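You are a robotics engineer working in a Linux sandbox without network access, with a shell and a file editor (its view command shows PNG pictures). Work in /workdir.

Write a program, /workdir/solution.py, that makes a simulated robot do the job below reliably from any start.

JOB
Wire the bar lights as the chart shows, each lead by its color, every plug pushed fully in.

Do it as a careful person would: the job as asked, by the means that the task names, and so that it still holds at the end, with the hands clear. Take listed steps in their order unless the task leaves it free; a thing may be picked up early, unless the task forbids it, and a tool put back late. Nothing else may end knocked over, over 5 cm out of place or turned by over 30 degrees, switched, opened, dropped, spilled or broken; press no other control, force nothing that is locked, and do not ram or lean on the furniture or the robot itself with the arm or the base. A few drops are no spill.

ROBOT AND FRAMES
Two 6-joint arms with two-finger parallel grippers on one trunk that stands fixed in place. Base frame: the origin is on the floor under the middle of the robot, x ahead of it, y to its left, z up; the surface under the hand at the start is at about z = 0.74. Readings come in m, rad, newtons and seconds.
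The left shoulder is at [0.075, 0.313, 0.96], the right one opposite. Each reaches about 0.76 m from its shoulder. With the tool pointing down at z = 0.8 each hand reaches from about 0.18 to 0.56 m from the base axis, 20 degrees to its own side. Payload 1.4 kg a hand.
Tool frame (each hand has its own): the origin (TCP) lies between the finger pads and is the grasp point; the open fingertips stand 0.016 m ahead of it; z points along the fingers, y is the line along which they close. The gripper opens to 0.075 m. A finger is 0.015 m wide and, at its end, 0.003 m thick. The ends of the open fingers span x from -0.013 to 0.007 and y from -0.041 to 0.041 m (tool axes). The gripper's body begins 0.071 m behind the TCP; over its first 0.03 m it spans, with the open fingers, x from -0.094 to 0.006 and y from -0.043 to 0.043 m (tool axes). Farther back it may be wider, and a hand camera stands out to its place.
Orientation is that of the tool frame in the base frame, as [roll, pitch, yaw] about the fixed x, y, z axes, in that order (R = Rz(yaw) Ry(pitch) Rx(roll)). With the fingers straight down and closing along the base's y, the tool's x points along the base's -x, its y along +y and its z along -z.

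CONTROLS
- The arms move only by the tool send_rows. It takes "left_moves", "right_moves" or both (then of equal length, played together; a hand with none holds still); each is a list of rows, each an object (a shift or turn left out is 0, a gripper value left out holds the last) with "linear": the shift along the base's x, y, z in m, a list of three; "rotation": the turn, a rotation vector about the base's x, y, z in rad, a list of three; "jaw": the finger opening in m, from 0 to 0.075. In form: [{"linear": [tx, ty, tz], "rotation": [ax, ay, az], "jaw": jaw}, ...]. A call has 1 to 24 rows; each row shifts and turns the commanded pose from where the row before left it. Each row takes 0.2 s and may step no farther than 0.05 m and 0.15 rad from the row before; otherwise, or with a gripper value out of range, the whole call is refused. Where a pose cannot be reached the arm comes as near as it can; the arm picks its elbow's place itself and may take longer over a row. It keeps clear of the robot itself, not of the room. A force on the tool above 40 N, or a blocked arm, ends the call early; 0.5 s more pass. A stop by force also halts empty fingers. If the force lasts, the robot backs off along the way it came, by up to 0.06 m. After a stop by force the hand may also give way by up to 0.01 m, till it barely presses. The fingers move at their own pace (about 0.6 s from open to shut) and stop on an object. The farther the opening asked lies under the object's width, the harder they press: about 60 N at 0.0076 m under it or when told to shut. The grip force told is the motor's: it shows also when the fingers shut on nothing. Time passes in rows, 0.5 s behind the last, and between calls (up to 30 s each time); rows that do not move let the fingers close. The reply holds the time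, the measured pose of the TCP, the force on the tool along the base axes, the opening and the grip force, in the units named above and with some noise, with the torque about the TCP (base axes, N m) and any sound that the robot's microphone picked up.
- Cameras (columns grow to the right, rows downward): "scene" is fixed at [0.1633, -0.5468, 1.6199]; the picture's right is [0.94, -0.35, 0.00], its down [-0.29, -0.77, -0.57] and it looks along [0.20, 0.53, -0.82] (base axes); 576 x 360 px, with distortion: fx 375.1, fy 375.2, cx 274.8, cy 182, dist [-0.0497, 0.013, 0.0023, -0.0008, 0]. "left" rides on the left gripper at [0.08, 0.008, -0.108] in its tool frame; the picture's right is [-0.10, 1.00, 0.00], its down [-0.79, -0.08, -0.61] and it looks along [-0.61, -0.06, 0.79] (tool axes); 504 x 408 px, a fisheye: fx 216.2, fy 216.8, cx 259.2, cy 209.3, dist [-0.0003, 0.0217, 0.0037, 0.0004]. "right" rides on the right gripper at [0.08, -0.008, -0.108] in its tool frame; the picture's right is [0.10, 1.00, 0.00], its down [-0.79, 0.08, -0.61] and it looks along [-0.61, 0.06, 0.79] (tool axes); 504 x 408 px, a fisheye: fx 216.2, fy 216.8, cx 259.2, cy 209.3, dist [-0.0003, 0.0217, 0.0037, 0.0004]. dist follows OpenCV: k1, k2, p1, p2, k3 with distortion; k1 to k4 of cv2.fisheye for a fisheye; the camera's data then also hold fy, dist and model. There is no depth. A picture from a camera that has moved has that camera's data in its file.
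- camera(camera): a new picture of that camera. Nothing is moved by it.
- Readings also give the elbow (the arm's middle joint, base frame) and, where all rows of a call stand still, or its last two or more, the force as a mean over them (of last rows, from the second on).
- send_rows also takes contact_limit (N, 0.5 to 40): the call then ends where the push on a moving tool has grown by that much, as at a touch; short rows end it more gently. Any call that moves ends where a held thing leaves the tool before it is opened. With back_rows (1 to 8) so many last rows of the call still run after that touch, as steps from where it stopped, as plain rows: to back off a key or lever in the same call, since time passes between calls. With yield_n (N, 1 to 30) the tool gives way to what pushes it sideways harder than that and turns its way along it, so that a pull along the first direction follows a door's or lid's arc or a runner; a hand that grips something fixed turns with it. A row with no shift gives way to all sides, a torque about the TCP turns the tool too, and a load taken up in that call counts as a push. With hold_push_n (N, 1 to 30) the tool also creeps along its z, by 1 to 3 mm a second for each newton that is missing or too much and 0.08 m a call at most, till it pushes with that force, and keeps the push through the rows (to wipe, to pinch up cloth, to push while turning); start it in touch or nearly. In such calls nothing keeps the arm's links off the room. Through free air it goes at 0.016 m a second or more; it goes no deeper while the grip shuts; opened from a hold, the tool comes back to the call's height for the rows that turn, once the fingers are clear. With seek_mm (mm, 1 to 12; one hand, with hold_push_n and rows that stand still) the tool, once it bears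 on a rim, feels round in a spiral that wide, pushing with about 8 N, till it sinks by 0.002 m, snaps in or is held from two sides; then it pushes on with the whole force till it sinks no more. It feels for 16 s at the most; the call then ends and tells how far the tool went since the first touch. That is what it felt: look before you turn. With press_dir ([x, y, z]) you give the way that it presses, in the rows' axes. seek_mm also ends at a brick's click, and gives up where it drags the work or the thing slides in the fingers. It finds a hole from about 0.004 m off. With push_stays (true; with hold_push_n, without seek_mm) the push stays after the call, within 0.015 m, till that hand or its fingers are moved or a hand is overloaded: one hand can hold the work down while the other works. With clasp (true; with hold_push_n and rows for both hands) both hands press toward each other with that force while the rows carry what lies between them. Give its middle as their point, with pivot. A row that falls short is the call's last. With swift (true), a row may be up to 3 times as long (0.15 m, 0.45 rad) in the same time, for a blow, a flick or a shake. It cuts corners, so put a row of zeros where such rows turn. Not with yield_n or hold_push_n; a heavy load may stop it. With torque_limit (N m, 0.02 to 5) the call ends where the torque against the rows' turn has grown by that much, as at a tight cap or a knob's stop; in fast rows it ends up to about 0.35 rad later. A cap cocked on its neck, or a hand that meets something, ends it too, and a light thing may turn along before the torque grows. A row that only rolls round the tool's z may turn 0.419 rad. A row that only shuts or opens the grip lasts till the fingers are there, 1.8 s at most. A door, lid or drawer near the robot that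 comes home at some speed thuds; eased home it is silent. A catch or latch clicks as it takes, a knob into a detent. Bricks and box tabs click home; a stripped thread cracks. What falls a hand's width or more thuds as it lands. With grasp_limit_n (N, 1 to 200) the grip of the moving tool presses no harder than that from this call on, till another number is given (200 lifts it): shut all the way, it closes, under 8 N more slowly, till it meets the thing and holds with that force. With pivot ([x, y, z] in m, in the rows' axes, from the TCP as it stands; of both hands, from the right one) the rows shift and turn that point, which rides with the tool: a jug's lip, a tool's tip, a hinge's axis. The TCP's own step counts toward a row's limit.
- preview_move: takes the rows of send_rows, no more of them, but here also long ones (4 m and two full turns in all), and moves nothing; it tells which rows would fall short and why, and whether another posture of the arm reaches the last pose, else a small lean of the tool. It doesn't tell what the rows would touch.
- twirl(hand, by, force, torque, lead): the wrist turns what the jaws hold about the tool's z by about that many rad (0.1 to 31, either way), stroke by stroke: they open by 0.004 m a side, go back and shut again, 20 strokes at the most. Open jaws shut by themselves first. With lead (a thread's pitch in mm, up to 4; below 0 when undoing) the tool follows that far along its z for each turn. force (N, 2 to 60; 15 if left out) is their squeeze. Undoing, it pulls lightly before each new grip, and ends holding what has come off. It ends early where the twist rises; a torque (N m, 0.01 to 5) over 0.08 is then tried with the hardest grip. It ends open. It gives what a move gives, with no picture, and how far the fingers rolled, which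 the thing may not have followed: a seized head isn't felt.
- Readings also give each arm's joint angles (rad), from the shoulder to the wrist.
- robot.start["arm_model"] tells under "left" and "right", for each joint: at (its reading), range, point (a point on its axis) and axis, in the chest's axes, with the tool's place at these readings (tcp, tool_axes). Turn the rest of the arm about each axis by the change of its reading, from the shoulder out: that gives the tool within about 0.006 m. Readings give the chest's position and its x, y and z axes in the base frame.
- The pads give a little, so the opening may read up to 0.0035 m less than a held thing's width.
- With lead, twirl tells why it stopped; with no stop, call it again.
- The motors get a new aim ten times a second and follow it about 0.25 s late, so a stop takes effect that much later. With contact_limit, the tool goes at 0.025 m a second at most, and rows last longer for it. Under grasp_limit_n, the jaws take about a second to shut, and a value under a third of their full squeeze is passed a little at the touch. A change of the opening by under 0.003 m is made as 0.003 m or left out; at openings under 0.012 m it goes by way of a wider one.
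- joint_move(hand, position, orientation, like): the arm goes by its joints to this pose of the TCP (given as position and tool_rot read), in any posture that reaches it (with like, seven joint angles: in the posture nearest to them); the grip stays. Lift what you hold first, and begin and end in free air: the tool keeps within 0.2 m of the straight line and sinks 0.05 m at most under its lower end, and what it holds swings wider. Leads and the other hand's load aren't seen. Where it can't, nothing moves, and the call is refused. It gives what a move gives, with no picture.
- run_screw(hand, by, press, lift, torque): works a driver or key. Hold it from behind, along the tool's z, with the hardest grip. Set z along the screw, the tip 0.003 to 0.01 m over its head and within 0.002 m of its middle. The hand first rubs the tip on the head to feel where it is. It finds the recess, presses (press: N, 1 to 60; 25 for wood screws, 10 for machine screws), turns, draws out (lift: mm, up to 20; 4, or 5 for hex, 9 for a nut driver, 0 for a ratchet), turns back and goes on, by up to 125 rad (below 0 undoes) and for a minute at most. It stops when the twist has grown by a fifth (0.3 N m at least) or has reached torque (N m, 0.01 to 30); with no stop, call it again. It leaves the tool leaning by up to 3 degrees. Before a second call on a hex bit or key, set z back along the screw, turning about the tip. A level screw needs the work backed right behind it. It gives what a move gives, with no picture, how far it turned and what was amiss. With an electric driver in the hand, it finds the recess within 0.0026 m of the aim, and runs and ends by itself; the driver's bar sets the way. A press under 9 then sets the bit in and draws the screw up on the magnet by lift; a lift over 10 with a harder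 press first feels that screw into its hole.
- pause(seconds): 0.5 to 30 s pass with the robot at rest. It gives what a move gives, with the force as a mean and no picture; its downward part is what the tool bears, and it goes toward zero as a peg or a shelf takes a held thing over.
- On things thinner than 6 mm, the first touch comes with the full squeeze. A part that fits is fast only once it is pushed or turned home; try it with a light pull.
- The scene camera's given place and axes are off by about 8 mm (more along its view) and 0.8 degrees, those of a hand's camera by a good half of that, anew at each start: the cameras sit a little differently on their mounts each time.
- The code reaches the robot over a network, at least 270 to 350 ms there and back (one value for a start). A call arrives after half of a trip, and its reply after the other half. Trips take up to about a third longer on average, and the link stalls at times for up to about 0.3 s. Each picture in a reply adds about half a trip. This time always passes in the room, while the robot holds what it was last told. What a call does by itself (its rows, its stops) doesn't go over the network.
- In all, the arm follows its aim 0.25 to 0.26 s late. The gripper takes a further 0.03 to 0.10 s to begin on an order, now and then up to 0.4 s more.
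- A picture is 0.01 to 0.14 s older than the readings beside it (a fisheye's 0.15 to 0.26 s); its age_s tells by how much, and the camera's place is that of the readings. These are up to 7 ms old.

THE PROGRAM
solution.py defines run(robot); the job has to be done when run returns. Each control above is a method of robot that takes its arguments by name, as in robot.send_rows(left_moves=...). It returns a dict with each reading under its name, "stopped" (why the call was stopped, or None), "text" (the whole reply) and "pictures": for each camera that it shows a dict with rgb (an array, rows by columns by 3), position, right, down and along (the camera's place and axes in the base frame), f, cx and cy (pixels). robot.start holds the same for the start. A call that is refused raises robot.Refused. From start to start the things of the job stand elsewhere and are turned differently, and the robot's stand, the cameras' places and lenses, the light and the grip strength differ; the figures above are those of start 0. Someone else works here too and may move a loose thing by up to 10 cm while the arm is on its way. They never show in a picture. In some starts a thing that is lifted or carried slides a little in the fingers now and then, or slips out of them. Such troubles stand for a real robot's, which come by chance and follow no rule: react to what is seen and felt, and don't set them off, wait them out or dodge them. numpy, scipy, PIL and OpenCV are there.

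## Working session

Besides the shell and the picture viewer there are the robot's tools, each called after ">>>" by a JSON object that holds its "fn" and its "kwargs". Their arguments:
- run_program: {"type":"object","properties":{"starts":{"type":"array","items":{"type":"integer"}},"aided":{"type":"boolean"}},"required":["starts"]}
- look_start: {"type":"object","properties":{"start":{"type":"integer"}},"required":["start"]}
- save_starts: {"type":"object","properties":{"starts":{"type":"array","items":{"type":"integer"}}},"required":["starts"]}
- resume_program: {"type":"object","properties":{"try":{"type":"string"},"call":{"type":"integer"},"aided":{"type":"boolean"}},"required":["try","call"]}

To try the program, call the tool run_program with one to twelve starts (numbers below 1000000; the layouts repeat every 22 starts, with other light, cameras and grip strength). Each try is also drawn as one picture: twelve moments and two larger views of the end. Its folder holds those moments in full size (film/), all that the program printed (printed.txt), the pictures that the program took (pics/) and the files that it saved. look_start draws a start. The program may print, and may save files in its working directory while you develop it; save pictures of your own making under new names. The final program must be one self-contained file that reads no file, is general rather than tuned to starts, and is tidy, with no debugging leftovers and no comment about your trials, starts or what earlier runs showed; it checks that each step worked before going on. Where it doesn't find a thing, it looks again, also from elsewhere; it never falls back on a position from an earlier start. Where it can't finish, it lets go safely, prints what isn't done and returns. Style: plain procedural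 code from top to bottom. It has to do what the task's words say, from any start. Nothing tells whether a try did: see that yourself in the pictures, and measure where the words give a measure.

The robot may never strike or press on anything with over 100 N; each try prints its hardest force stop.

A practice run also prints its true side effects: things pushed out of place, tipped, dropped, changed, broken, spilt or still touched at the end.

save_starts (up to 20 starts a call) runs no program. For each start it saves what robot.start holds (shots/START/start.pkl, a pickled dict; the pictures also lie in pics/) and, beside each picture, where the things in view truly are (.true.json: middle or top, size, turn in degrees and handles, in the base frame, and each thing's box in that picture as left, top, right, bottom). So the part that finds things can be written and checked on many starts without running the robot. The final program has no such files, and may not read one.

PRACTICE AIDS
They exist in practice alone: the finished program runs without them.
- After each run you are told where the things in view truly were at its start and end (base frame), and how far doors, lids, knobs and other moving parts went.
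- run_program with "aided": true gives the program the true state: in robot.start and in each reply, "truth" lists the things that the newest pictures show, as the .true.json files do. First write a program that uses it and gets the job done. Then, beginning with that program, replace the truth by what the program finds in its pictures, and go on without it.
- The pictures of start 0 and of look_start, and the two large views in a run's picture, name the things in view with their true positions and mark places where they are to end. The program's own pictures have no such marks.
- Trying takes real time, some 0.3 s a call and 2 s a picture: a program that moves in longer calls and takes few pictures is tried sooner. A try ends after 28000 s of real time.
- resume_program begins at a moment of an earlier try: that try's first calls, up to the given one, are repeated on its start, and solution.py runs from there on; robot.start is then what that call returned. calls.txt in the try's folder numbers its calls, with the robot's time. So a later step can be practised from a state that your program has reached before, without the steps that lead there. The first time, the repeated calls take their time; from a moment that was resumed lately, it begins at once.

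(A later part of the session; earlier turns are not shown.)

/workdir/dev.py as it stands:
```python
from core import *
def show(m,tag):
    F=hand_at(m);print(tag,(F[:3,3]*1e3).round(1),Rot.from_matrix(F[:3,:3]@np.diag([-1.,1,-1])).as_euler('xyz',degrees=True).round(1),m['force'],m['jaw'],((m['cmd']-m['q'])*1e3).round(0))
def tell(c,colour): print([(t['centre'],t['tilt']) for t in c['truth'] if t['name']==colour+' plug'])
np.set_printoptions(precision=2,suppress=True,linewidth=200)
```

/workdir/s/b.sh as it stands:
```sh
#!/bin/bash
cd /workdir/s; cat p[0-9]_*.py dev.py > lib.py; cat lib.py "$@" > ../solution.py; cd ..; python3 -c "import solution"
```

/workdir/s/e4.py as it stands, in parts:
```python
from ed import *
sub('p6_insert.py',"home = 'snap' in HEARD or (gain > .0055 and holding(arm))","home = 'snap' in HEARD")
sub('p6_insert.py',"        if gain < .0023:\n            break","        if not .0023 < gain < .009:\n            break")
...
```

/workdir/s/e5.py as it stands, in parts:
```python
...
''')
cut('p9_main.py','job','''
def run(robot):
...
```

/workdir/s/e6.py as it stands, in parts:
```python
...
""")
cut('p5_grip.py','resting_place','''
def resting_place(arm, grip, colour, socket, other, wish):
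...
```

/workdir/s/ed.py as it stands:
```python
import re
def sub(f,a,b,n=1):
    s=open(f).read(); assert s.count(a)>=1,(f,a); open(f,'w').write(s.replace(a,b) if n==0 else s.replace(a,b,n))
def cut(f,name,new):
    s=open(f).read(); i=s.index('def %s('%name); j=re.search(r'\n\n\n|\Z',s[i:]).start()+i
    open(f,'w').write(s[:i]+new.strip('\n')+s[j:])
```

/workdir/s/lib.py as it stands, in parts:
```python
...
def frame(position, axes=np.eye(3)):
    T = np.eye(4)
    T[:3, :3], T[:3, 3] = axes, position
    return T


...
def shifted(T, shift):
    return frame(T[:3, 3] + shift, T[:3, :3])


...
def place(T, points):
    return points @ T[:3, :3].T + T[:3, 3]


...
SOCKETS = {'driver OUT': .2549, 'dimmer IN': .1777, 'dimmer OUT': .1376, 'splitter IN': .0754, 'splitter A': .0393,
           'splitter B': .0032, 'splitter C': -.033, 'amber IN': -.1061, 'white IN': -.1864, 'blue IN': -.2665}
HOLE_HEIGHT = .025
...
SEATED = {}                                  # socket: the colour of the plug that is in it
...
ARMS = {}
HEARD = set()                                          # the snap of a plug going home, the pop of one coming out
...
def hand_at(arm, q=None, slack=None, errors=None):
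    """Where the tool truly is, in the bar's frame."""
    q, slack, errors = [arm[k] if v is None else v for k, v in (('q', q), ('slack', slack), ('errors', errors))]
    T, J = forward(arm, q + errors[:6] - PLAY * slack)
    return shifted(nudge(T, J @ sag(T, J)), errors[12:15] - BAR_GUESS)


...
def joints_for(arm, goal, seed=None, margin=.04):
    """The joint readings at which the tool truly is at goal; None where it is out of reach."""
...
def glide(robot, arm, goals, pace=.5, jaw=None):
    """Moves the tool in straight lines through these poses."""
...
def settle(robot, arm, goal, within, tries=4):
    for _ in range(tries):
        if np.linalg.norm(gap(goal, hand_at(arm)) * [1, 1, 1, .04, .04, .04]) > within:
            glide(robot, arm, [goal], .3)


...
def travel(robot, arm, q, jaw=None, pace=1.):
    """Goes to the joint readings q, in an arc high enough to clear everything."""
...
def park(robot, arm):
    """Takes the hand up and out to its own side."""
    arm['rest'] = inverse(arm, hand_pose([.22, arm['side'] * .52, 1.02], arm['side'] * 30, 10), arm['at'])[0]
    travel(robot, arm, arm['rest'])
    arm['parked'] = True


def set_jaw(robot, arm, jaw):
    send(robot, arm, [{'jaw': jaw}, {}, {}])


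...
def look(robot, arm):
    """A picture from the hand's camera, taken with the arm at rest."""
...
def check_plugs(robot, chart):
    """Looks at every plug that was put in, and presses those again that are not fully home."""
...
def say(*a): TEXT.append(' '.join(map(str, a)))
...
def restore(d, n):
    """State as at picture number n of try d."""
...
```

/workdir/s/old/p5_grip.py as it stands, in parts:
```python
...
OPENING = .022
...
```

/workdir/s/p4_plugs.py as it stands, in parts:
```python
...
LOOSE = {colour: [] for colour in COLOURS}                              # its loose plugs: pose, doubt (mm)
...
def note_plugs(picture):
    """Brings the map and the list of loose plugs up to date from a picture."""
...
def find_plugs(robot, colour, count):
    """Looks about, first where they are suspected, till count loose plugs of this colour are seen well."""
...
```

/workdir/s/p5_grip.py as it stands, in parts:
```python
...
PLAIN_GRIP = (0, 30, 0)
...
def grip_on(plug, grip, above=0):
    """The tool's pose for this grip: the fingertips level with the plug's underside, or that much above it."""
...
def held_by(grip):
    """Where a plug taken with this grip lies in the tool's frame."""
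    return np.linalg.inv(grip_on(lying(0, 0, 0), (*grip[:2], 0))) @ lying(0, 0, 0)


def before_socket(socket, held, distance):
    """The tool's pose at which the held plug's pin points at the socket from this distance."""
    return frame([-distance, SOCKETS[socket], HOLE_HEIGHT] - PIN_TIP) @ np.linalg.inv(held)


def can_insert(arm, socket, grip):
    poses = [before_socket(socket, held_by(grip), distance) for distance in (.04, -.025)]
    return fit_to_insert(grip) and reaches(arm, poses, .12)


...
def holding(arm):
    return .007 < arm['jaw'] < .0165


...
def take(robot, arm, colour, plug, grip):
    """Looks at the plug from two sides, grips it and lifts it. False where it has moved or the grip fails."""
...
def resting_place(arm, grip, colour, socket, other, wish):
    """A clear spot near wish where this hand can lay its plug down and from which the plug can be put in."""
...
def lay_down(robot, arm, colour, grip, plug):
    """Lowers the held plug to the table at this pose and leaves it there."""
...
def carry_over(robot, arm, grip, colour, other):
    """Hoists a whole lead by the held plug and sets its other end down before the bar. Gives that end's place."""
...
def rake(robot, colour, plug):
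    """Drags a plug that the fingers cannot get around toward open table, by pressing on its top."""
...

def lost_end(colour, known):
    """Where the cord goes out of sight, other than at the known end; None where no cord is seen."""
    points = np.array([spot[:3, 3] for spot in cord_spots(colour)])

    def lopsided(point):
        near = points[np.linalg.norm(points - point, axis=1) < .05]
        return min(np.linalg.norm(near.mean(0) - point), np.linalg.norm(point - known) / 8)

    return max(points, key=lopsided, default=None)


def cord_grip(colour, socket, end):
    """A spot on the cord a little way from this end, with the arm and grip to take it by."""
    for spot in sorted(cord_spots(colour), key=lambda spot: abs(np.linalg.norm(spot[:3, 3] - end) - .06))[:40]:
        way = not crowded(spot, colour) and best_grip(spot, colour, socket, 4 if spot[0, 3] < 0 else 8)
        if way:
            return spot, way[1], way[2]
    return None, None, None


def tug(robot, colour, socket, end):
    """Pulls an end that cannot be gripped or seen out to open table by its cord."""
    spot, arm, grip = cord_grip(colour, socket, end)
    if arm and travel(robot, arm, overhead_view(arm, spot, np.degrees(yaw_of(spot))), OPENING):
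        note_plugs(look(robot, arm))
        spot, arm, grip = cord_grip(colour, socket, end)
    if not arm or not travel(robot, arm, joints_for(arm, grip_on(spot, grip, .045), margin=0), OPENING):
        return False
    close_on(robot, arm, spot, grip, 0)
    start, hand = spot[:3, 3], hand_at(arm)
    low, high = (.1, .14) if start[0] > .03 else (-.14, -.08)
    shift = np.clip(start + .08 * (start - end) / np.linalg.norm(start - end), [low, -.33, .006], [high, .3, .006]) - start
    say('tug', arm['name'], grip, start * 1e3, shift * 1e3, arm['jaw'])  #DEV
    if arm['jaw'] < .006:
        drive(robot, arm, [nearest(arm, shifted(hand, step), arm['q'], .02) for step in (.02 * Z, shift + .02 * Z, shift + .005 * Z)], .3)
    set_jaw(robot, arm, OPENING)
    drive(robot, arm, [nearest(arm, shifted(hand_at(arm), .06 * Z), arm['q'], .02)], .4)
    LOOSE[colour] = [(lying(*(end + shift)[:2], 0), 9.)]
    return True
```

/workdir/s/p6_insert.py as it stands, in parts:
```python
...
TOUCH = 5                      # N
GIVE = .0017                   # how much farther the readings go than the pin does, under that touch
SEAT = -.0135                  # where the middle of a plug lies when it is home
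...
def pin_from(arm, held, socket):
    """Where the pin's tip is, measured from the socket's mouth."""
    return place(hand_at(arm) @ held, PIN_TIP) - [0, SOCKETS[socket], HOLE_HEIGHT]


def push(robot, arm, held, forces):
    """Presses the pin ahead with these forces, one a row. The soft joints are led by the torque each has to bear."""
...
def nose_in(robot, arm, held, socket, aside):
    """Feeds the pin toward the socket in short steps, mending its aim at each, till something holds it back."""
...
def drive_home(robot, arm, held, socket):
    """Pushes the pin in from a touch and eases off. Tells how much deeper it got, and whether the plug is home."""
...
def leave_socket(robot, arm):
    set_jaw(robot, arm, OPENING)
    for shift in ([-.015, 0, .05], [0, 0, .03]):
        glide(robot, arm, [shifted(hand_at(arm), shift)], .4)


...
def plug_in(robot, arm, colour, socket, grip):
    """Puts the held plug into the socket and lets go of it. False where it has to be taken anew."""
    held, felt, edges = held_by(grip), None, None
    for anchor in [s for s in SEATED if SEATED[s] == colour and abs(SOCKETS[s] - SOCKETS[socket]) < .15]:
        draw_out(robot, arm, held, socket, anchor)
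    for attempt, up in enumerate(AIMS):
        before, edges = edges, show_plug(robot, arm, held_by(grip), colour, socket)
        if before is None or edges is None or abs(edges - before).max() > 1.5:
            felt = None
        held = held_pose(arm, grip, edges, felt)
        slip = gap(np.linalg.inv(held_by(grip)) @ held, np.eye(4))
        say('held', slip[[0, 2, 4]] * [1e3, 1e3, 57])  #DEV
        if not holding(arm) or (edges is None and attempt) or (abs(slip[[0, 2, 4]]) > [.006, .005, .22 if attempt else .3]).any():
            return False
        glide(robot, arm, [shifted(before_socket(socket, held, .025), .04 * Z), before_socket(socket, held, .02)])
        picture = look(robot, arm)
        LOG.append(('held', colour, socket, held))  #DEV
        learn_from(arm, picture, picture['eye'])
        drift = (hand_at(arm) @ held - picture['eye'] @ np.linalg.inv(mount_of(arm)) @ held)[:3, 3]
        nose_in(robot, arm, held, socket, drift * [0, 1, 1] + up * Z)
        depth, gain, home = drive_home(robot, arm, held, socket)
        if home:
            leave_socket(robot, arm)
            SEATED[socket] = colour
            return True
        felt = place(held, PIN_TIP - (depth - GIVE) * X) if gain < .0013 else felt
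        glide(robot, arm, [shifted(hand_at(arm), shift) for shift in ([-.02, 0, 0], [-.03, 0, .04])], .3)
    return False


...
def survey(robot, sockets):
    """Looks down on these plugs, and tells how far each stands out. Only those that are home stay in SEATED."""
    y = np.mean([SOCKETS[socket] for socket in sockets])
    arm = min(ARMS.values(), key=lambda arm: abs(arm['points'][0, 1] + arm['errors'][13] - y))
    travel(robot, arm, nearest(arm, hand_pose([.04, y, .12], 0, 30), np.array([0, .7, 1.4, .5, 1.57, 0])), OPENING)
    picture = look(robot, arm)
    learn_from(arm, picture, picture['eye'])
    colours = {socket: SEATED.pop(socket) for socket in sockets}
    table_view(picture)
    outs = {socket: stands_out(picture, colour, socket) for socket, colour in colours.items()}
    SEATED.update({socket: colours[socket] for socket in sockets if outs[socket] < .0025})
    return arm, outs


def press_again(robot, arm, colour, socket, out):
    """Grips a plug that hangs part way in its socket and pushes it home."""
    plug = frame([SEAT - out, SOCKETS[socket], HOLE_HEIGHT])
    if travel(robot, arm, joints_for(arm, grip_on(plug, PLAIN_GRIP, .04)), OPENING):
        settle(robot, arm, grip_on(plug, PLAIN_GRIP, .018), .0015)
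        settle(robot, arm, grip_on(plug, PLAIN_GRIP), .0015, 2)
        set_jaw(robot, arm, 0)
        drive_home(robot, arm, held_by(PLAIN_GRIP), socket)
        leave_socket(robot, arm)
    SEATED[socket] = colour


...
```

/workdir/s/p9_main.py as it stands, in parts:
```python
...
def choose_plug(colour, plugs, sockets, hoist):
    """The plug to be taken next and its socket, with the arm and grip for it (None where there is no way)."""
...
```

```bash
cd /workdir/s; mkdir -p old/v036; cp p*.py old/v036/; cat > /tmp/e.py <<'EOF'
from ed import *
cut('p6_insert.py','press_again','''
def grip_seated(robot, arm, socket, out):
    """Shuts the fingers on a plug that stands this far out of its socket."""
    plug = frame([SEAT - out, SOCKETS[socket], HOLE_HEIGHT])
    if travel(robot, arm, joints_for(arm, grip_on(plug, PLAIN_GRIP, .04)), OPENING):
        settle(robot, arm, grip_on(plug, PLAIN_GRIP, .018), .0015)
        settle(robot, arm, grip_on(plug, PLAIN_GRIP), .0015, 2)
        set_jaw(robot, arm, 0)
    return holding(arm)


def press_again(robot, arm, colour, socket, out):
    """Pushes a plug home that hangs part way in its socket."""
    if grip_seated(robot, arm, socket, out):
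        drive_home(robot, arm, held_by(PLAIN_GRIP), socket)
    leave_socket(robot, arm)
    SEATED[socket] = colour


def unplug(robot, arm, socket):
    """Draws a seated plug out again and keeps hold of it. False where it does not come."""
    colour = SEATED.pop(socket)
    HEARD.discard('pop')
    if grip_seated(robot, arm, socket, 0):
        push(robot, arm, held_by(PLAIN_GRIP), np.interp(range(20), (0, 16), (0, -PULL)))
        say('pulled', pin_from(arm, held_by(PLAIN_GRIP), socket) * 1e3, arm['force'], arm['jaw'], HEARD)  #DEV
        if 'pop' in HEARD and holding(arm):
            glide(robot, arm, [shifted(before_socket(socket, held_by(PLAIN_GRIP), .03), up * Z) for up in (0, .04)], .3)
            return True
    leave_socket(robot, arm)
    if 'pop' not in HEARD:
        SEATED[socket] = colour
    return False
''')
sub('p6_insert.py',"GIVE = .0017 ","PULL = 24                      # N, to draw a plug out again\nGIVE = .0017 ")
sub('p6_insert.py',"outs[socket] < .0025","outs[socket] < .0013")
sub('p6_insert.py',"""        nose_in(robot, arm, held, socket, drift * [0, 1, 1] + up * Z)
""","""        nose_in(robot, arm, held, socket, drift * [0, 1, 1] + up * Z)
        if not holding(arm):
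            leave_socket(robot, arm)
            return False
""")
s=open('p5_grip.py').read()
i=s.index('def lost_end('); j=s.index('def cord_grip(')
open('p5_grip.py','w').write(s[:i]+s[j:])
sub('p5_grip.py',"Pulls an end that cannot be gripped or seen out to open table by its cord.","Pulls an end that cannot be gripped out to open table by its cord.")
cut('p9_main.py','wire','''
def deliver(robot, arm, colour, grip, socket, other, hoist):
    """Brings the held plug into the socket, or else to a place from which that can be done. Its mate lies at other."""
    level, wish = (*grip[:2], 0), hand_at(arm)[:3, 3]
    if hoist:
        other = carry_over(robot, arm, level, colour, other)
        wish = other + .35 * Y
    if holding(arm) and can_insert(arm, socket, grip) and plug_in(robot, arm, colour, socket, level):
        note_plugs(look(robot, arm))
    elif holding(arm):
        lay_down(robot, arm, colour, level, resting_place(arm, level, colour, socket, other, wish))
    LOOSE[colour] = [(pose, max(doubt, 3)) for pose, doubt in LOOSE[colour]]


def start_over(robot, colour, ends):
    """Gets back an end that is out of sight or reach, by hoisting the lead at the plug that was already in."""
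    for socket, arm in product(ends, ARMS.values()):
        if socket in SEATED and can_insert(arm, socket, PLAIN_GRIP) and unplug(robot, arm, socket):
            deliver(robot, arm, colour, PLAIN_GRIP, ends[0], hand_at(arm)[:3, 3] - .15 * X, True)
            return True
    return False


def wire(robot, colour, ends):
    """Brings a lead's plugs into its two sockets, the left plug into the left one."""
    misses = 0
    for _ in range(14):
        sockets = [socket for socket in ends if socket not in SEATED]
        if not sockets:
            break
        plugs = sorted(find_plugs(robot, colour, len(sockets)), key=lambda plug: -plug[1, 3])
        misses += 1
        if not plugs or misses > 6:
            if not start_over(robot, colour, ends):
                break
            misses = 0
            continue
        hoist = len(sockets) == 2 and (len(plugs) < 2 or max(plug[0, 3] for plug in plugs) > .03)
        plug, socket, arm, grip = choose_plug(colour, plugs, sockets, hoist)
        if misses == 4 and tug(robot, colour, socket, plug[:3, 3]):
            continue
        if arm is None:
            if not rake(robot, colour, plug) and not tug(robot, colour, socket, plug[:3, 3]):
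                misses = 6
        elif take(robot, arm, colour, plug, grip):
            mates = [np.array([-.03, SOCKETS[s], 0]) for s in ends if s in SEATED] + [p[:3, 3] for p in plugs if p is not plug]
            deliver(robot, arm, colour, grip, socket, mates[0] if mates else place(plug, -.3 * X), hoist)
            misses = 0
    return all(socket in SEATED for socket in ends)
''')
EOF
PYTHONPATH=. python3 /tmp/e.py; ./b.sh; cat x1.py; cd ..; cat sh2.sh; for s in 37 40 43; do echo == $s; tail -30 runs/036_start$s/say.txt | cut -c1-150; done; ls runs/036_start37
```

```text
def job(robot):
    restore('033_start16', 109)
    chart = dict(zip(SOCKETS, 'black black yellow yellow green red blue red green blue'.split()))
    for a in ARMS.values(): a.pop('rest', None)
    find_plugs(robot, 'black', 1); find_plugs(robot, 'yellow', 1)
    wire_all(robot, chart)
    for arm in ARMS.values(): park(robot, arm)
#!/bin/bash
# compact log
awk '/^chart/{p=1} p' runs/$1/say.txt | grep -v '^view\|nose\|^sink\|^out\|^edges' | sed "s/np.float64//g; s/np.int64//g; s/array//g; s/[][(),']//g; s/  */ /g; s/^ pic \([0-9]*\) call \([0-9]*\).*/#\1/; s/^ ! [0-9.]* None heard: /!/" | awk '
/^down/{printf " dn %s %s %s a%s", $2,$3,$4,$5; next}
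/^shut/{printf " jaw %s",$5; next}
/^raised/{printf " r %s,%s y%s h%s t%s m%s",$3,$4,$5,$6,$7,$8; next}
/^touch/{printf " touch %s %s %s",$2,$3,$4; next}
/^push/{printf " push %s%s",$5,($6=="True"?"+":""); next}
/^==|^buried/{printf "\n%s",$0; next}
{printf " %s",$0}'; echo
== 37
down [0.2 0.5 3.3] 0 [-6.2 -0.1 16.8]
shut [1.  0.5 3.8] 0.002
tug left (0, 30, 0) [-164.6  146.1    6. ] [76. 25.  0.] 0.002
  pic 309 call 1118 left
  pic 310 call 1121 right
  pic 311 call 1123 right
  pic 312 call 1126 left
  pic 313 call 1128 left
  pic 314 call 1131 right
  pic 315 call 1134 right
  pic 316 call 1137 right
  pic 317 call 1140 left
  pic 318 call 1143 right
  pic 319 call 1146 left
  pic 320 call 1149 left
  pic 321 call 1151 left
view [-1.  -0.4  0.1 -0.  -0.5 -0.1] 15
out driver OUT -1.0 1.0
out dimmer IN -1.0 1.0
out dimmer OUT 0.0 0.96
  pic 322 call 1154 right
view [-1.5 -1.3 -1.1  0.2 -0.4  0. ] 18
out splitter A 0.0 0.94
out splitter B -1.5 0.98
out splitter C -1.5 0.99
  pic 323 call 1156 right
view [-0.4  0.4 -0.6 -0.1 -0.4  0. ] 20
out amber IN -1.5 0.95
out white IN -1.0 0.97
out blue IN -0.5 0.95
== 40
  pic 240 call 825 left
  pic 241 call 828 right
  pic 242 call 831 left
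buried [('yellow', np.int64(24), 0)] []
  pic 243 call 833 left
  pic 244 call 836 right
  pic 245 call 839 left
  pic 246 call 842 right
  pic 247 call 844 right
  pic 248 call 847 left
  pic 249 call 849 left
  pic 250 call 851 left
  pic 251 call 854 right
  pic 252 call 857 left
  ! 2235.8 None ["left hand out of reach, approached as far as the arm can: row 8 (row 8: the arm would meet the robot's body; short by 0.01 m and 0.0
  pic 253 call 860 left
view [ 0.   0.2  0.  -0.   0.1 -0.1] 15
out driver OUT 0.0 0.99
out dimmer IN -0.5 1.0
out dimmer OUT -1.0 0.97
  pic 254 call 863 right
view [ 0.8 -0.6 -0.3  0.2  0.1  0.1] 20
out splitter A 0.0 0.93
out splitter B -1.0 0.97
out splitter C -1.0 1.0
  pic 255 call 865 right
view [ 0.6 -0.5 -0.6 -0.   0.2  0. ] 21
out amber IN -1.0 0.93
out white IN -0.5 0.98
out blue IN -0.5 0.98
== 43
sink 2.0 [-2.2  0.1  6.8]
down [ 0.6 -1.4  2. ] 0 [-2.2  0.1  6.8]
shut [1.5 0.2 2. ] 0.0026
tug left (0, 30, 0) [-120.1  155.7    6. ] [ 40.1 -14.5   0. ] 0.0026
  pic 282 call 1001 left
  pic 283 call 1004 right
  pic 284 call 1006 right
  pic 285 call 1008 right
  pic 286 call 1011 left
  pic 287 call 1014 right
  pic 288 call 1016 right
  pic 289 call 1019 left
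  pic 290 call 1022 right
  pic 291 call 1025 left
  pic 292 call 1028 right
  pic 293 call 1031 left
view [-0.3 -0.2 -0.   0.  -0.2 -0.1] 16
out driver OUT -0.5 1.0
out dimmer IN -1.5 0.98
out dimmer OUT -1.0 0.95
  pic 294 call 1034 right
view [-0.2 -0.3 -1.6  0.3 -0.4  0. ] 17
out splitter A -1.0 0.96
out splitter B -2.0 0.98
out splitter C -1.0 0.96
  pic 295 call 1036 right
view [-1.4 -0.4 -1.9  0.  -0.7  0. ] 18
out amber IN -2.0 0.91
out white IN -1.0 0.97
out blue IN -1.5 0.96
calls.txt
film
film.png
log.pkl
pics
printed.txt
say.txt
solution.py
```

```bash
cd /workdir; for s in 37 40; do echo == $s; grep -n -B3 -A4 'DROP' runs/036_start$s/say.txt | cut -c1-150 | tail -32; done; ./sh2.sh 036_start40 | cut -c1-600 | tail -12
```

```text
== 37
111:DROP [-62.8  74.5 100.8]
112-  pic 47 call 132 left
113-view [-0.2  0.6 -1.   0.1 -0.3  0. ] 51
114-  nose 11.0 [-15.9   1.5  -8.4]
115-touch [12.6  0.1  8.5] [ 1.5 -1.9  0.1]
--
123-down [ 0.   1.7 -0.7] 0.0 [ 0.3 -2.3  4.4]
124-shut [ 0.2  2.8 -0.8] 0.0109
125-  ! 347.2 None ['heard: thud']
126:DROP [-141.6   31.9  178.6]
127-held [0. 0. 0.]
128-  pic 51 call 152 left
129-== yellow [(array([-151.2,  -32.9]), np.float64(-14.0), np.float64(0.11), 'left', (0, 30, 0))]
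130-  pic 52 call 154 left
--
134-down [ 0.1 -1.2 -0.4] 0.0 [-1.2 -0.3  4.3]
135-shut [ 1.3 -2.1  0. ] 0.0109
136-  ! 375.8 None ['heard: thud']
137:DROP [-188.1   40.3  222.2]
138-held [0. 0. 0.]
139-  pic 54 call 165 left
140-  pic 55 call 168 right
141-  pic 56 call 171 left
--
213-down [-0.1 -2.2 11.5] 0.003 [-2.3  1.   5.9]
214-shut [ 0.8 -1.7  9.7] 0.0109
215-rest [-74.5 203. ] 56.0
216:DROP [-97.7 184.8  60.2]
217-  pic 112 call 352 left
218-  pic 113 call 354 left
219-== black [(array([-104. ,  185.4]), np.float64(75.0), np.float64(0.07), 'left', (0, 30, 0)), (array([-137.1, -199.6]), np.float64(-93.0), np.float
220-  pic 114 call 356 left
== 40
177:DROP [-14.4 255.5  42.3]
178-touch [19.1  0.9  6.3] [-2.8 -0.2  3.3]
179-held [0. 0. 0.]
180-  pic 95 call 287 left
181-  pic 96 call 289 left
--
184-sink -0.5 [-0.9  0.2  4.9]
185-down [ 2.1 -0.1 -0.5] 0.0 [-0.9  0.2  4.9]
186-shut [ 2.8  0.6 -0.5] 0.0154
187:DROP [-41.5 231.2  88.5]
188-held [0. 0. 0.]
189-  pic 98 call 299 left
190-  pic 99 call 301 left
191-  pic 100 call 304 right
--
252-shut [ 1.1 -0.8 -0.2] 0.011
253-over [120.4 -79.7 528.4] [ -95. -350.    0.] [0.7 0.7 0.2]
254-  ! 992.4 None ['heard: thud']
255:DROP [ 121.9 -231.   331.3]
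256-  pic 117 call 394 right
257-  pic 118 call 396 right
258-  pic 119 call 399 left
259-  pic 120 call 402 right
--
274-sink 0.7 [-3.7 -0.7  1. ]
275-down [ 0.6 -1.4  0.7] 0.0 [-3.7 -0.7  1. ]
276-shut [ 0.8 -5.7  1.8] 0.0107
277:DROP [116.8 -41.4  37.9]
278-  pic 133 call 444 right
279-  pic 134 call 446 right
280-  pic 135 call 448 right
281-  pic 136 call 451 left
== blue 118.3 -27.4 112.0 1.32 right 0 30 -15 #147 #148 r 117.7,-26.1 y111.9 h-2.8 t2.6 m0.17 dn -0. -1. 0.5 a0.0 jaw 0.0107 over 129.8 -179.2 526.7 -95. -350. 0. 0.7 0.7 0.2 #149 held -1.1 -1.7 1.2 #150 touch 4.5 -0.8 0.8 !snap push 5.9+ #151 #152 #153
== blue -153.2 -315.5 -70.0 0.05 right 0 30 0 #154 #155 r -152.8,-315. y-70. h0.8 t4.7 m0.17 dn -0.2 -2.2 -0.1 a0.0 jaw 0.011 #156 held 0.2 0.3 0.3 #157 touch 4.7 -0.1 0.4 !snap push 6.3+ #158
buried green 17 0 red 10 0 
== red 77.1 173.8 85.0 8.0 left 1 24 5 82.1 -209.8 -90.0 3.25 right 1 12 -5 #159 #160 r 82.6,-211.4 y-91.6 h3.3 t-3.9 m0.22 dn -0.9 0. -4.5 a0.0 jaw 0.011 over 81.3 -13.5 533.2 -95. -350. 0. -0.2 1. -0.2  ! 1415.1 None right hand out of reach approached as far as the arm can: row 18 row 18: joint 4 at its end 1 is at the shoulder; short by 0.007 m and 0.07 rad rest -98.6 27.3 116.0 #161 #162
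== red -101.1 29.2 109.0 0.03 right 0 30 0 -34.3 -333. -97.0 0.23 right 0 24 0 #163 #164 r -103.5,29.4 y101. h3. t-12.1 m0.25 dn 2.8 0.6 -1.1 a0.0 jaw 0.011 #165 held 2.2 3. 9.6 #166 touch 10. -0.7 -0.3 !snap push 6.9+ #167 #168
== red -45.7 -303.7 -64.0 0.2 right 0 24 10 #169 #170 r -45.7,-303.2 y-58.8 h4.5 t-18.4 m0.26 dn 1.1 -0.7 -5.2 a0.0 jaw 0.011 #171 held 1.9 2.1 1.1 #172 touch 7.4 -0.1 -1.5 !snap push 6.8+ #173
buried green 6 0 
== green 85.2 239.5 91.0 1.81 left 0 30 0 97.8 -143.1 -86.0 0.41 right 0 24 5 #174
== green 85.2 239.5 91.0 1.81 left 0 30 0 128.3 -96.4 -73.0 1.44 right 0 24 15 #175 #176 r 129.,-96.7 y-74.3 h-2.1 t1. m0.18 dn -1.6 1.2 -0.1 a0.0 jaw 0.0107 over 97.5 79.2 527.6 -95. -350. 0. 0.7 0.7 0.3  ! 1599.2 None right hand out of reach approached as far as the arm can: row 12 row 12: joint 4 at its end 1 is at the shoulder; short by 0.013 m and 0.07 rad #177 held -0.8 -0.9 0.3 #178 touch 2.4 -1.2 1.5 !snap push 6.4+ #179 #180
== green -135.2 -234.1 -72.0 0.05 right 0 30 0 #181 #182 r -134.7,-234.6 y-72.3 h0.6 t2.1 m0.18 dn 0.8 -0.5 0.2 a0.0 jaw 0.011 #183 held 0.6 0.8 -0.3 #184 touch 5.4 -0.1 -0.2 !snap push 7.0+ #185 #186 #187 #188 #189 #190 #191 #192 #193 #194 #195 #196 #197
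buried yellow 14 0  #198 #199 #200 #201 #202 #203 #204 #205 #206 #207 #208 #209 #210 #211 #212 dn -0.1 0.5 0.6 a0 jaw 0.002 tug left 0 30 0 -109.4 160.6 6. 29.4 2.7 0. 0.002 #213 #214 #215 #216 #217 #218 #219 DRIFT 0.5 0.9 1.1 0.7 1.7 1.8 #220 #221 #222 #223 #224 #225 #226 #227  ! 2044.2 None "left hand out of reach approached as far as the arm can: row 19 row 19: the arm would meet the robots body; short by 0.004 m and 0.087 rad" #228 #229 #230 #231 #232 #233 #234 #235 #236 #237 #238 #239 #240 #241 #242
buried yellow 24 0  #243 #244 #245 #246 #247 #248 #249 #250 #251 #252  ! 2235.8 None "left hand out of reach approached as far as the arm can: row 8 row 8: the arm would meet the robots body; short by 0.01 m and 0.07 rad" #253 #254 #255
```

```bash
cd /workdir/s; grep chart ../runs/036_start37/say.txt; cat > x1.py <<'EOF'

def job(robot):
    restore('036_start37', 54)
    chart = dict(zip(SOCKETS, 'black black yellow yellow green red blue red green blue'.split()))
    for a in ARMS.values(): a.pop('rest', None)
    say('chart', SEATED)
    wire(robot, 'yellow', ['dimmer OUT', 'splitter IN'])
    check_plugs(robot, chart)
    for arm in ARMS.values(): park(robot, arm)
EOF
./b.sh x1.py
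```

```text
chart 0.93 ['black', 'black', 'yellow', 'yellow', 'green', 'red', 'blue', 'red', 'green', 'blue']
```

>>> {"fn": "resume_program", "kwargs": {"try": "036_start37", "call": 165, "aided": true}}

```text
start 37: the program ran to its end; ended at 626 s after 92 calls; force stops 0; side effects: none; picture: runs/037_start37/film.png
truly, at the start (base frame, m): black lead middle [0.397, -0.053, 0.743]; black plug middle [0.389, 0.137, 0.746], turned -37.0 degrees; black plug middle [0.376, -0.241, 0.746], turned -57.0 degrees; yellow lead middle [0.429, 0.076, 0.744]; yellow plug middle [0.491, 0.256, 0.746], turned -146.0 degrees; yellow plug middle [0.356, -0.1, 0.746], turned -83.0 degrees; green lead middle [0.678, 0.059, 0.743]; green plug middle [0.704, 0.25, 0.746], turned 5.0 degrees; green plug middle [0.655, -0.131, 0.746], turned 1.0 degrees; red lead middle [0.618, -0.111, 0.743]; red plug middle [0.62, 0.081, 0.746], turned -45.0 degrees; red plug middle [0.615, -0.302, 0.746], turned -27.0 degrees; blue lead middle [0.64, -0.006, 0.743]; blue plug middle [0.633, 0.186, 0.746], turned -50.0 degrees; blue plug middle [0.647, -0.197, 0.746], turned -15.0 degrees; main breaker middle [0.4, 0.47, 0.774], turned -90.0 degrees
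truly, at the end (base frame, m): black lead middle [0.389, -0.049, 0.743]; black plug middle [0.372, 0.142, 0.746], turned 78.0 degrees; black plug middle [0.376, -0.239, 0.746], turned 23.0 degrees; yellow lead middle [0.399, 0.083, 0.75]; yellow plug middle [0.501, 0.118, 0.764], turned -7.0 degrees; yellow plug middle [0.502, 0.056, 0.764], turned -174.0 degrees; green lead middle [0.678, 0.059, 0.743]; green plug middle [0.704, 0.25, 0.746], turned 5.0 degrees; green plug middle [0.655, -0.131, 0.746], turned 1.0 degrees; red lead middle [0.618, -0.111, 0.743]; red plug middle [0.62, 0.081, 0.746], turned -45.0 degrees; red plug middle [0.615, -0.302, 0.746], turned -27.0 degrees; blue lead middle [0.64, -0.006, 0.743]; blue plug middle [0.633, 0.186, 0.746], turned -50.0 degrees; blue plug middle [0.647, -0.197, 0.746], turned -15.0 degrees; main breaker middle [0.4, 0.47, 0.774], turned -90.0 degrees
truly, parts that move: brown mailer left front ear turns from 90 (shut) to 0 (open) degrees: -0 at the start, -0 to -0 on the way, -0 at the end; brown mailer left inner wall turns from 90 (shut) to 0 (open) degrees: 0 at the start, 0 to 0 on the way, 0 at the end
seated 2 takes 1 pushes 2
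```

```bash
cd /workdir; cut -c1-170 runs/037_start37/say.txt | grep -v nose
```

```text
chart {'dimmer OUT': 'yellow'}
  pic 0 call 2 left
  ! 392.4 None ['right hand out of reach, approached as far as the arm can: row 5 (row 5: joint 4 at its end (1 is at the shoulder); short by 0.036 m and 0.052 rad)']
  pic 1 call 5 right
  pic 2 call 7 right
  pic 3 call 9 right
  pic 4 call 12 left
  pic 5 call 14 left
  pic 6 call 17 right
  pic 7 call 19 right
  pic 8 call 22 left
  pic 9 call 25 right
  pic 10 call 28 left
  ! 482.8 stopped in row 19 (left hand): the arm was blocked; the commanded pose is now the measured one ['heard: pop']
pulled [-58.5   5.9 -22.5] [0.5 0.2 0.9] 0.0109 {'pop'}
over [-161.  141.  541.] [ -95. -320.    0.] [0.9 0.4 0.3]
  pic 11 call 42 left
edges [199.6 217.6] 0.445
held [ 0.7  2.1 -8.1]
  pic 12 call 44 left
view [-0.2  0.5 -1.3 -0.  -0.4 -0.1] 42
touch [3.3 0.7 0.4] [-5.3  0.2  1. ]
  ! 531.5 None ['heard: snap']
push [9.9 0.2 1. ] 6.6 True [-5.   0.1  0.9] [-0.3 -1.4  0.3]
  pic 13 call 55 left
  pic 14 call 58 right
== yellow [(array([ -95.9, -143.2]), np.float64(-46.0), np.float64(0.22), 'left', (0, 30, 0))]
  pic 15 call 61 left
  pic 16 call 63 left
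raised [  -0.   -96.9 -146.1  -45.7    4.7    0.6] 0.19 667
sink -1.7 [-4.6  3.9  2.1]
down [ 1.5  1.  -1.7] 0.0 [-4.6  3.9  2.1]
shut [ 3.1  0.5 -1.3] 0.0109
  pic 17 call 71 left
edges [200.9 210.9] 0.475
held [-0.  -0.5  5.5]
  pic 18 call 73 left
view [-0.9 -1.4 -1.1  0.1 -0.3 -0.3] 40
touch [ 7.1  1.3 -0.3] [-11.8   2.8   2.9]
  ! 604.7 None ['heard: snap']
push [13.7  0.8  0.3] 6.6 True [-7.2  0.8  2.1] [ 0.1 -1.   0.1]
  pic 19 call 86 left
  pic 20 call 88 left
view [-0.7  0.3 -1.2  0.1 -0.1 -0.1] 31
out dimmer OUT -1.0 0.98
  pic 21 call 90 left
view [-0.8  0.  -0.3 -0.  -0.2 -0.1] 37
out splitter IN -1.0 0.98
```

View /workdir/runs/037_start37/film.png

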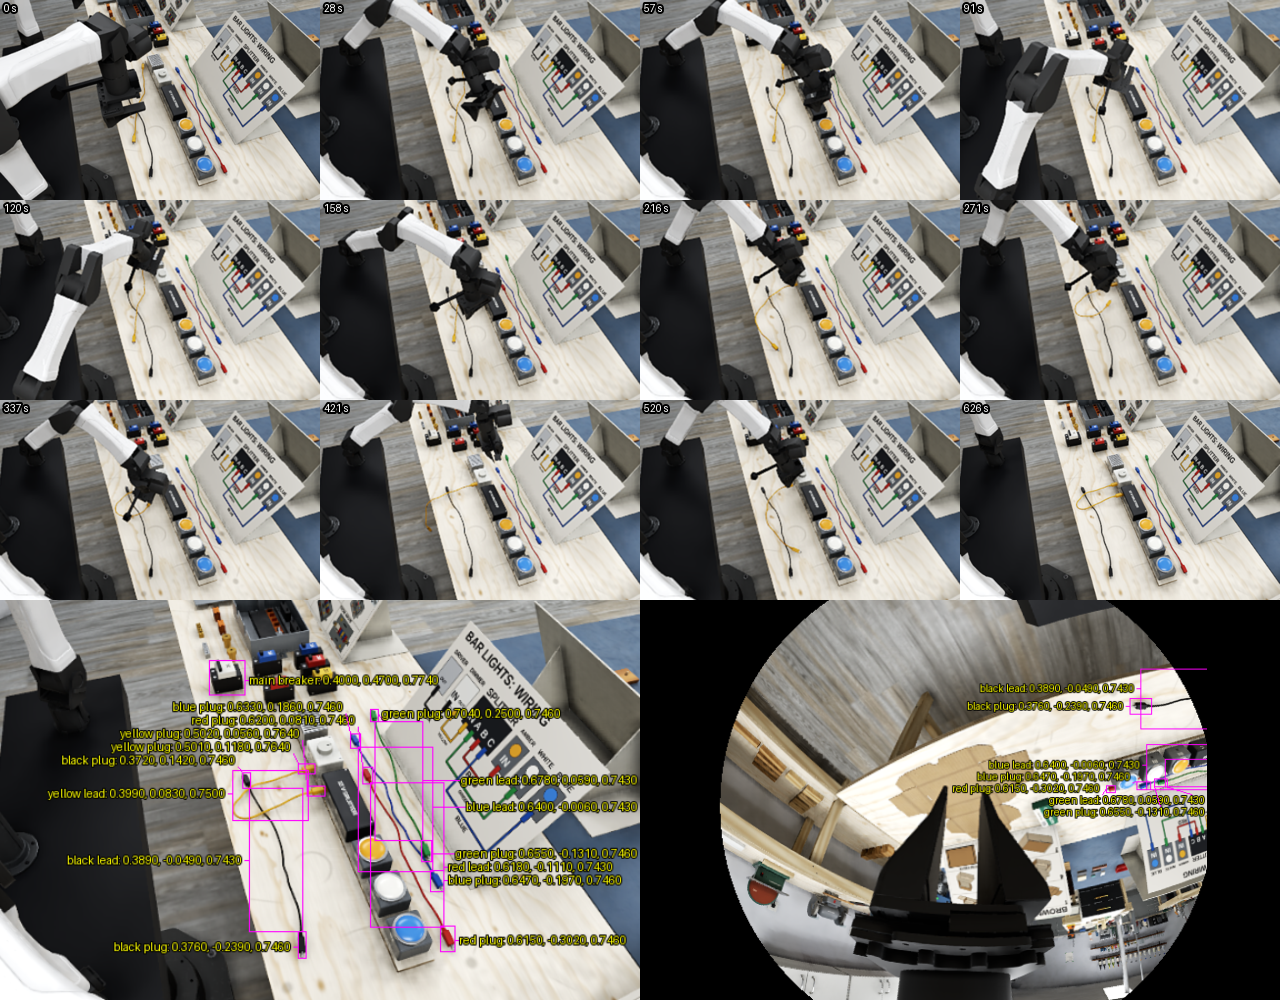

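```bash
cd /workdir/s; cat > /tmp/e.py <<'EOF'
from ed import *
cut('p6_insert.py','unplug','''
def unplug(robot, arm, socket):
    """Draws a seated plug out again and keeps hold of it. False where it does not come."""
    colour = SEATED.pop(socket)
    HEARD.discard('pop')
    if grip_seated(robot, arm, socket, 0):
        glide(robot, arm, [shifted(hand_at(arm), [-.035, 0, .003])], .1)
        say('pulled', pin_from(arm, held_by(PLAIN_GRIP), socket) * 1e3, arm['force'], arm['jaw'], HEARD)  #DEV
    if 'pop' in HEARD and holding(arm):
        glide(robot, arm, [shifted(hand_at(arm), .05 * Z)], .4)
        return True
    leave_socket(robot, arm)
    if 'pop' not in HEARD:
        SEATED[socket] = colour
    return False
''')
sub('p6_insert.py',"PULL = 24                      # N, to draw a plug out again\n","")
EOF
PYTHONPATH=. python3 /tmp/e.py; ./b.sh x1.py
```

```text
(no output)
```

>>> {"fn": "resume_program", "kwargs": {"try": "036_start37", "call": 165, "aided": true}}

```text
start 37: the program ran to its end; ended at 649 s after 99 calls; force stops 0; side effects: none; picture: runs/038_start37/film.png
truly, at the start (base frame, m): black lead middle [0.397, -0.053, 0.743]; black plug middle [0.389, 0.137, 0.746], turned -37.0 degrees; black plug middle [0.376, -0.241, 0.746], turned -57.0 degrees; yellow lead middle [0.429, 0.076, 0.744]; yellow plug middle [0.491, 0.256, 0.746], turned -146.0 degrees; yellow plug middle [0.356, -0.1, 0.746], turned -83.0 degrees; green lead middle [0.678, 0.059, 0.743]; green plug middle [0.704, 0.25, 0.746], turned 5.0 degrees; green plug middle [0.655, -0.131, 0.746], turned 1.0 degrees; red lead middle [0.618, -0.111, 0.743]; red plug middle [0.62, 0.081, 0.746], turned -45.0 degrees; red plug middle [0.615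, -0.302, 0.746], turned -27.0 degrees; blue lead middle [0.64, -0.006, 0.743]; blue plug middle [0.633, 0.186, 0.746], turned -50.0 degrees; blue plug middle [0.647, -0.197, 0.746], turned -15.0 degrees; main breaker middle [0.4, 0.47, 0.774], turned -90.0 degrees
truly, at the end (base frame, m): black lead middle [0.399, -0.052, 0.743]; black plug middle [0.389, 0.139, 0.746], turned 81.0 degrees; black plug middle [0.376, -0.241, 0.746], turned -11.0 degrees; yellow lead middle [0.4, 0.08, 0.75]; yellow plug middle [0.502, 0.118, 0.765], turned -11.0 degrees; yellow plug middle [0.502, 0.056, 0.764], turned 146.0 degrees; green lead middle [0.678, 0.059, 0.743]; green plug middle [0.704, 0.25, 0.746], turned 5.0 degrees; green plug middle [0.655, -0.131, 0.746], turned 1.0 degrees; red lead middle [0.618, -0.111, 0.743]; red plug middle [0.62, 0.081, 0.746], turned -45.0 degrees; red plug middle [0.615, -0.302, 0.746], turned -27.0 degrees; blue lead middle [0.64, -0.006, 0.743]; blue plug middle [0.633, 0.186, 0.746], turned -50.0 degrees; blue plug middle [0.647, -0.197, 0.746], turned -15.0 degrees; main breaker middle [0.4, 0.47, 0.774], turned -90.0 degrees
truly, parts that move: brown mailer left inner wall turns from 90 (shut) to 0 (open) degrees: 0 at the start, 0 to 0 on the way, 0 at the end; brown mailer left front ear turns from 90 (shut) to 0 (open) degrees: -0 at the start, -0 to -0 on the way, -0 at the end
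seated 2 takes 1 pushes 2
```

```bash
cd /workdir; cut -c1-170 runs/038_start37/say.txt | grep -v 'nose\|pic'
```

```text
chart {'dimmer OUT': 'yellow'}
  ! 392.3 None ['right hand out of reach, approached as far as the arm can: row 5 (row 5: joint 4 at its end (1 is at the shoulder); short by 0.034 m and 0.052 rad)']
  ! 504.8 None ['heard: pop']
pulled [-18.6  -1.3   3.9] [ 2.3 -0.1 -1.7] 0.0109 {'pop'}
over [-139.5  140.1  559.1] [ -95. -320.    0.] [0.9 0.4 0.3]
edges [198.1 212.1] 0.519
held [-0.4 -0.5 -0.7]
view [-0.3  0.3 -1.6  0.  -0.6 -0.1] 39
touch [4.7 1.1 0.9] [-7.8  0.9  3. ]
  ! 553.6 None ['heard: snap']
push [11.1  0.7  0.8] 6.4 True [-6.3  0.7  2.6] [-0.4 -0.5  0.2]
== yellow [(array([ -96.7, -149.9]), np.float64(-46.0), np.float64(0.23), 'left', (0, 30, 0))]
raised [  -0.2  -98.1 -151.6  -46.6    3.5    6.5] 0.22 684
sink -0.5 [-3.2  4.   3.8]
down [-0.3  0.5 -0.5] 0.0 [-3.2  4.   3.8]
shut [ 0.9  0.5 -0.3] 0.0112
edges [201.2 211.7] 0.475
held [ 0.2 -0.1  4.6]
view [ 0.2  0.  -0.2  0.  -0.1 -0. ] 40
touch [5.2 1.6 0.3] [-10.7   1.6   2.1]
  ! 627.0 None ['heard: snap']
push [11.3  0.9  0.6] 6.1 True [-4.8  1.1  0.6] [-0.6 -1.1  0.4]
view [-0.9 -0.  -0.  -0.  -0.2 -0.1] 32
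out dimmer OUT -1.0 0.99
view [-0.6  0.  -0.3  0.  -0.3 -0.1] 37
out splitter IN -1.0 0.98
```

```bash
cd /workdir/s; cat > f.sh <<'EOF'
#!/bin/bash
# final build: no development lines
cd /workdir/s
python3 - <<'PY'
import glob
parts=[''.join(l for l in open(f) if '#DEV' not in l).strip('\n') for f in sorted(glob.glob('p[0-9]_*.py'))]
open('../solution.py','w').write('\n\n\n'.join(parts)+'\n')
PY
cd ..; python3 -c "import solution" && wc solution.py
EOF
chmod +x f.sh; ./f.sh; cd ..; grep -n "say(\|LOG\|log_\|'found'\|'fits'\|truth\|open(\|pickle" solution.py; python3 -m pyflakes solution.py 2>&1 | head; python3 - <<'EOF'
import ast,collections
src=open('solution.py').read(); t=ast.parse(src)
names=collections.Counter(n.id for n in ast.walk(t) if isinstance(n,ast.Name) and isinstance(n.ctx,ast.Load))
for n in t.body:
    if isinstance(n,ast.FunctionDef):
        if not names[n.name]: print('unused fn',n.name)
        st={x.id for x in ast.walk(n) if isinstance(x,ast.Name) and isinstance(x.ctx,ast.Store)}|{a.arg for a in n.args.args}
        ld={x.id for x in ast.walk(n) if isinstance(x,ast.Name) and isinstance(x.ctx,ast.Load)}
        if st-ld-{'_'}: print(n.name,'unused',st-ld-{'_'})
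    if isinstance(n,ast.Assign):
        for x in ast.walk(n):
            if isinstance(x,ast.Name) and isinstance(x.ctx,ast.Store) and not names[x.id]: print('unused const',x.id)
print(sorted((len(l),i+1) for i,l in enumerate(src.split('\n')))[-15:])
print([n.name for n in t.body if isinstance(n,ast.FunctionDef) and not ast.get_docstring(n)])
EOF
```

```text
 1468  9840 71919 solution.py
python3.13: No module named pyflakes
fit_eye unused {'index'}
unused const _
best_view unused {'busy'}
unused fn run
[(126, 973), (126, 1011), (126, 1013), (127, 374), (127, 571), (127, 625), (127, 1015), (127, 1417), (129, 939), (130, 535), (130, 1247), (133, 860), (136, 777), (138, 1119), (140, 793)]
['turn', 'frame', 'nudge', 'shifted', 'place', 'yaw_of', 'upright', 'project', 'in_view', 'sample', 'arc', 'peak', 'read_pose', 'new_arm', 'inverse', 'mount_of', 'reaches', 'calibrate', 'gripper_points', 'seated_plugs', 'headroom', 'rows_through', 'settle', 'set_jaw', 'prepared', 'find_bar', 'cells', 'lying', 'tint_misfit', 'fit_lying', 'other_leads', 'fit_to_insert', 'can_insert', 'room_for', 'holding', 'can_take', 'forget', 'leave_socket', 'run']
```

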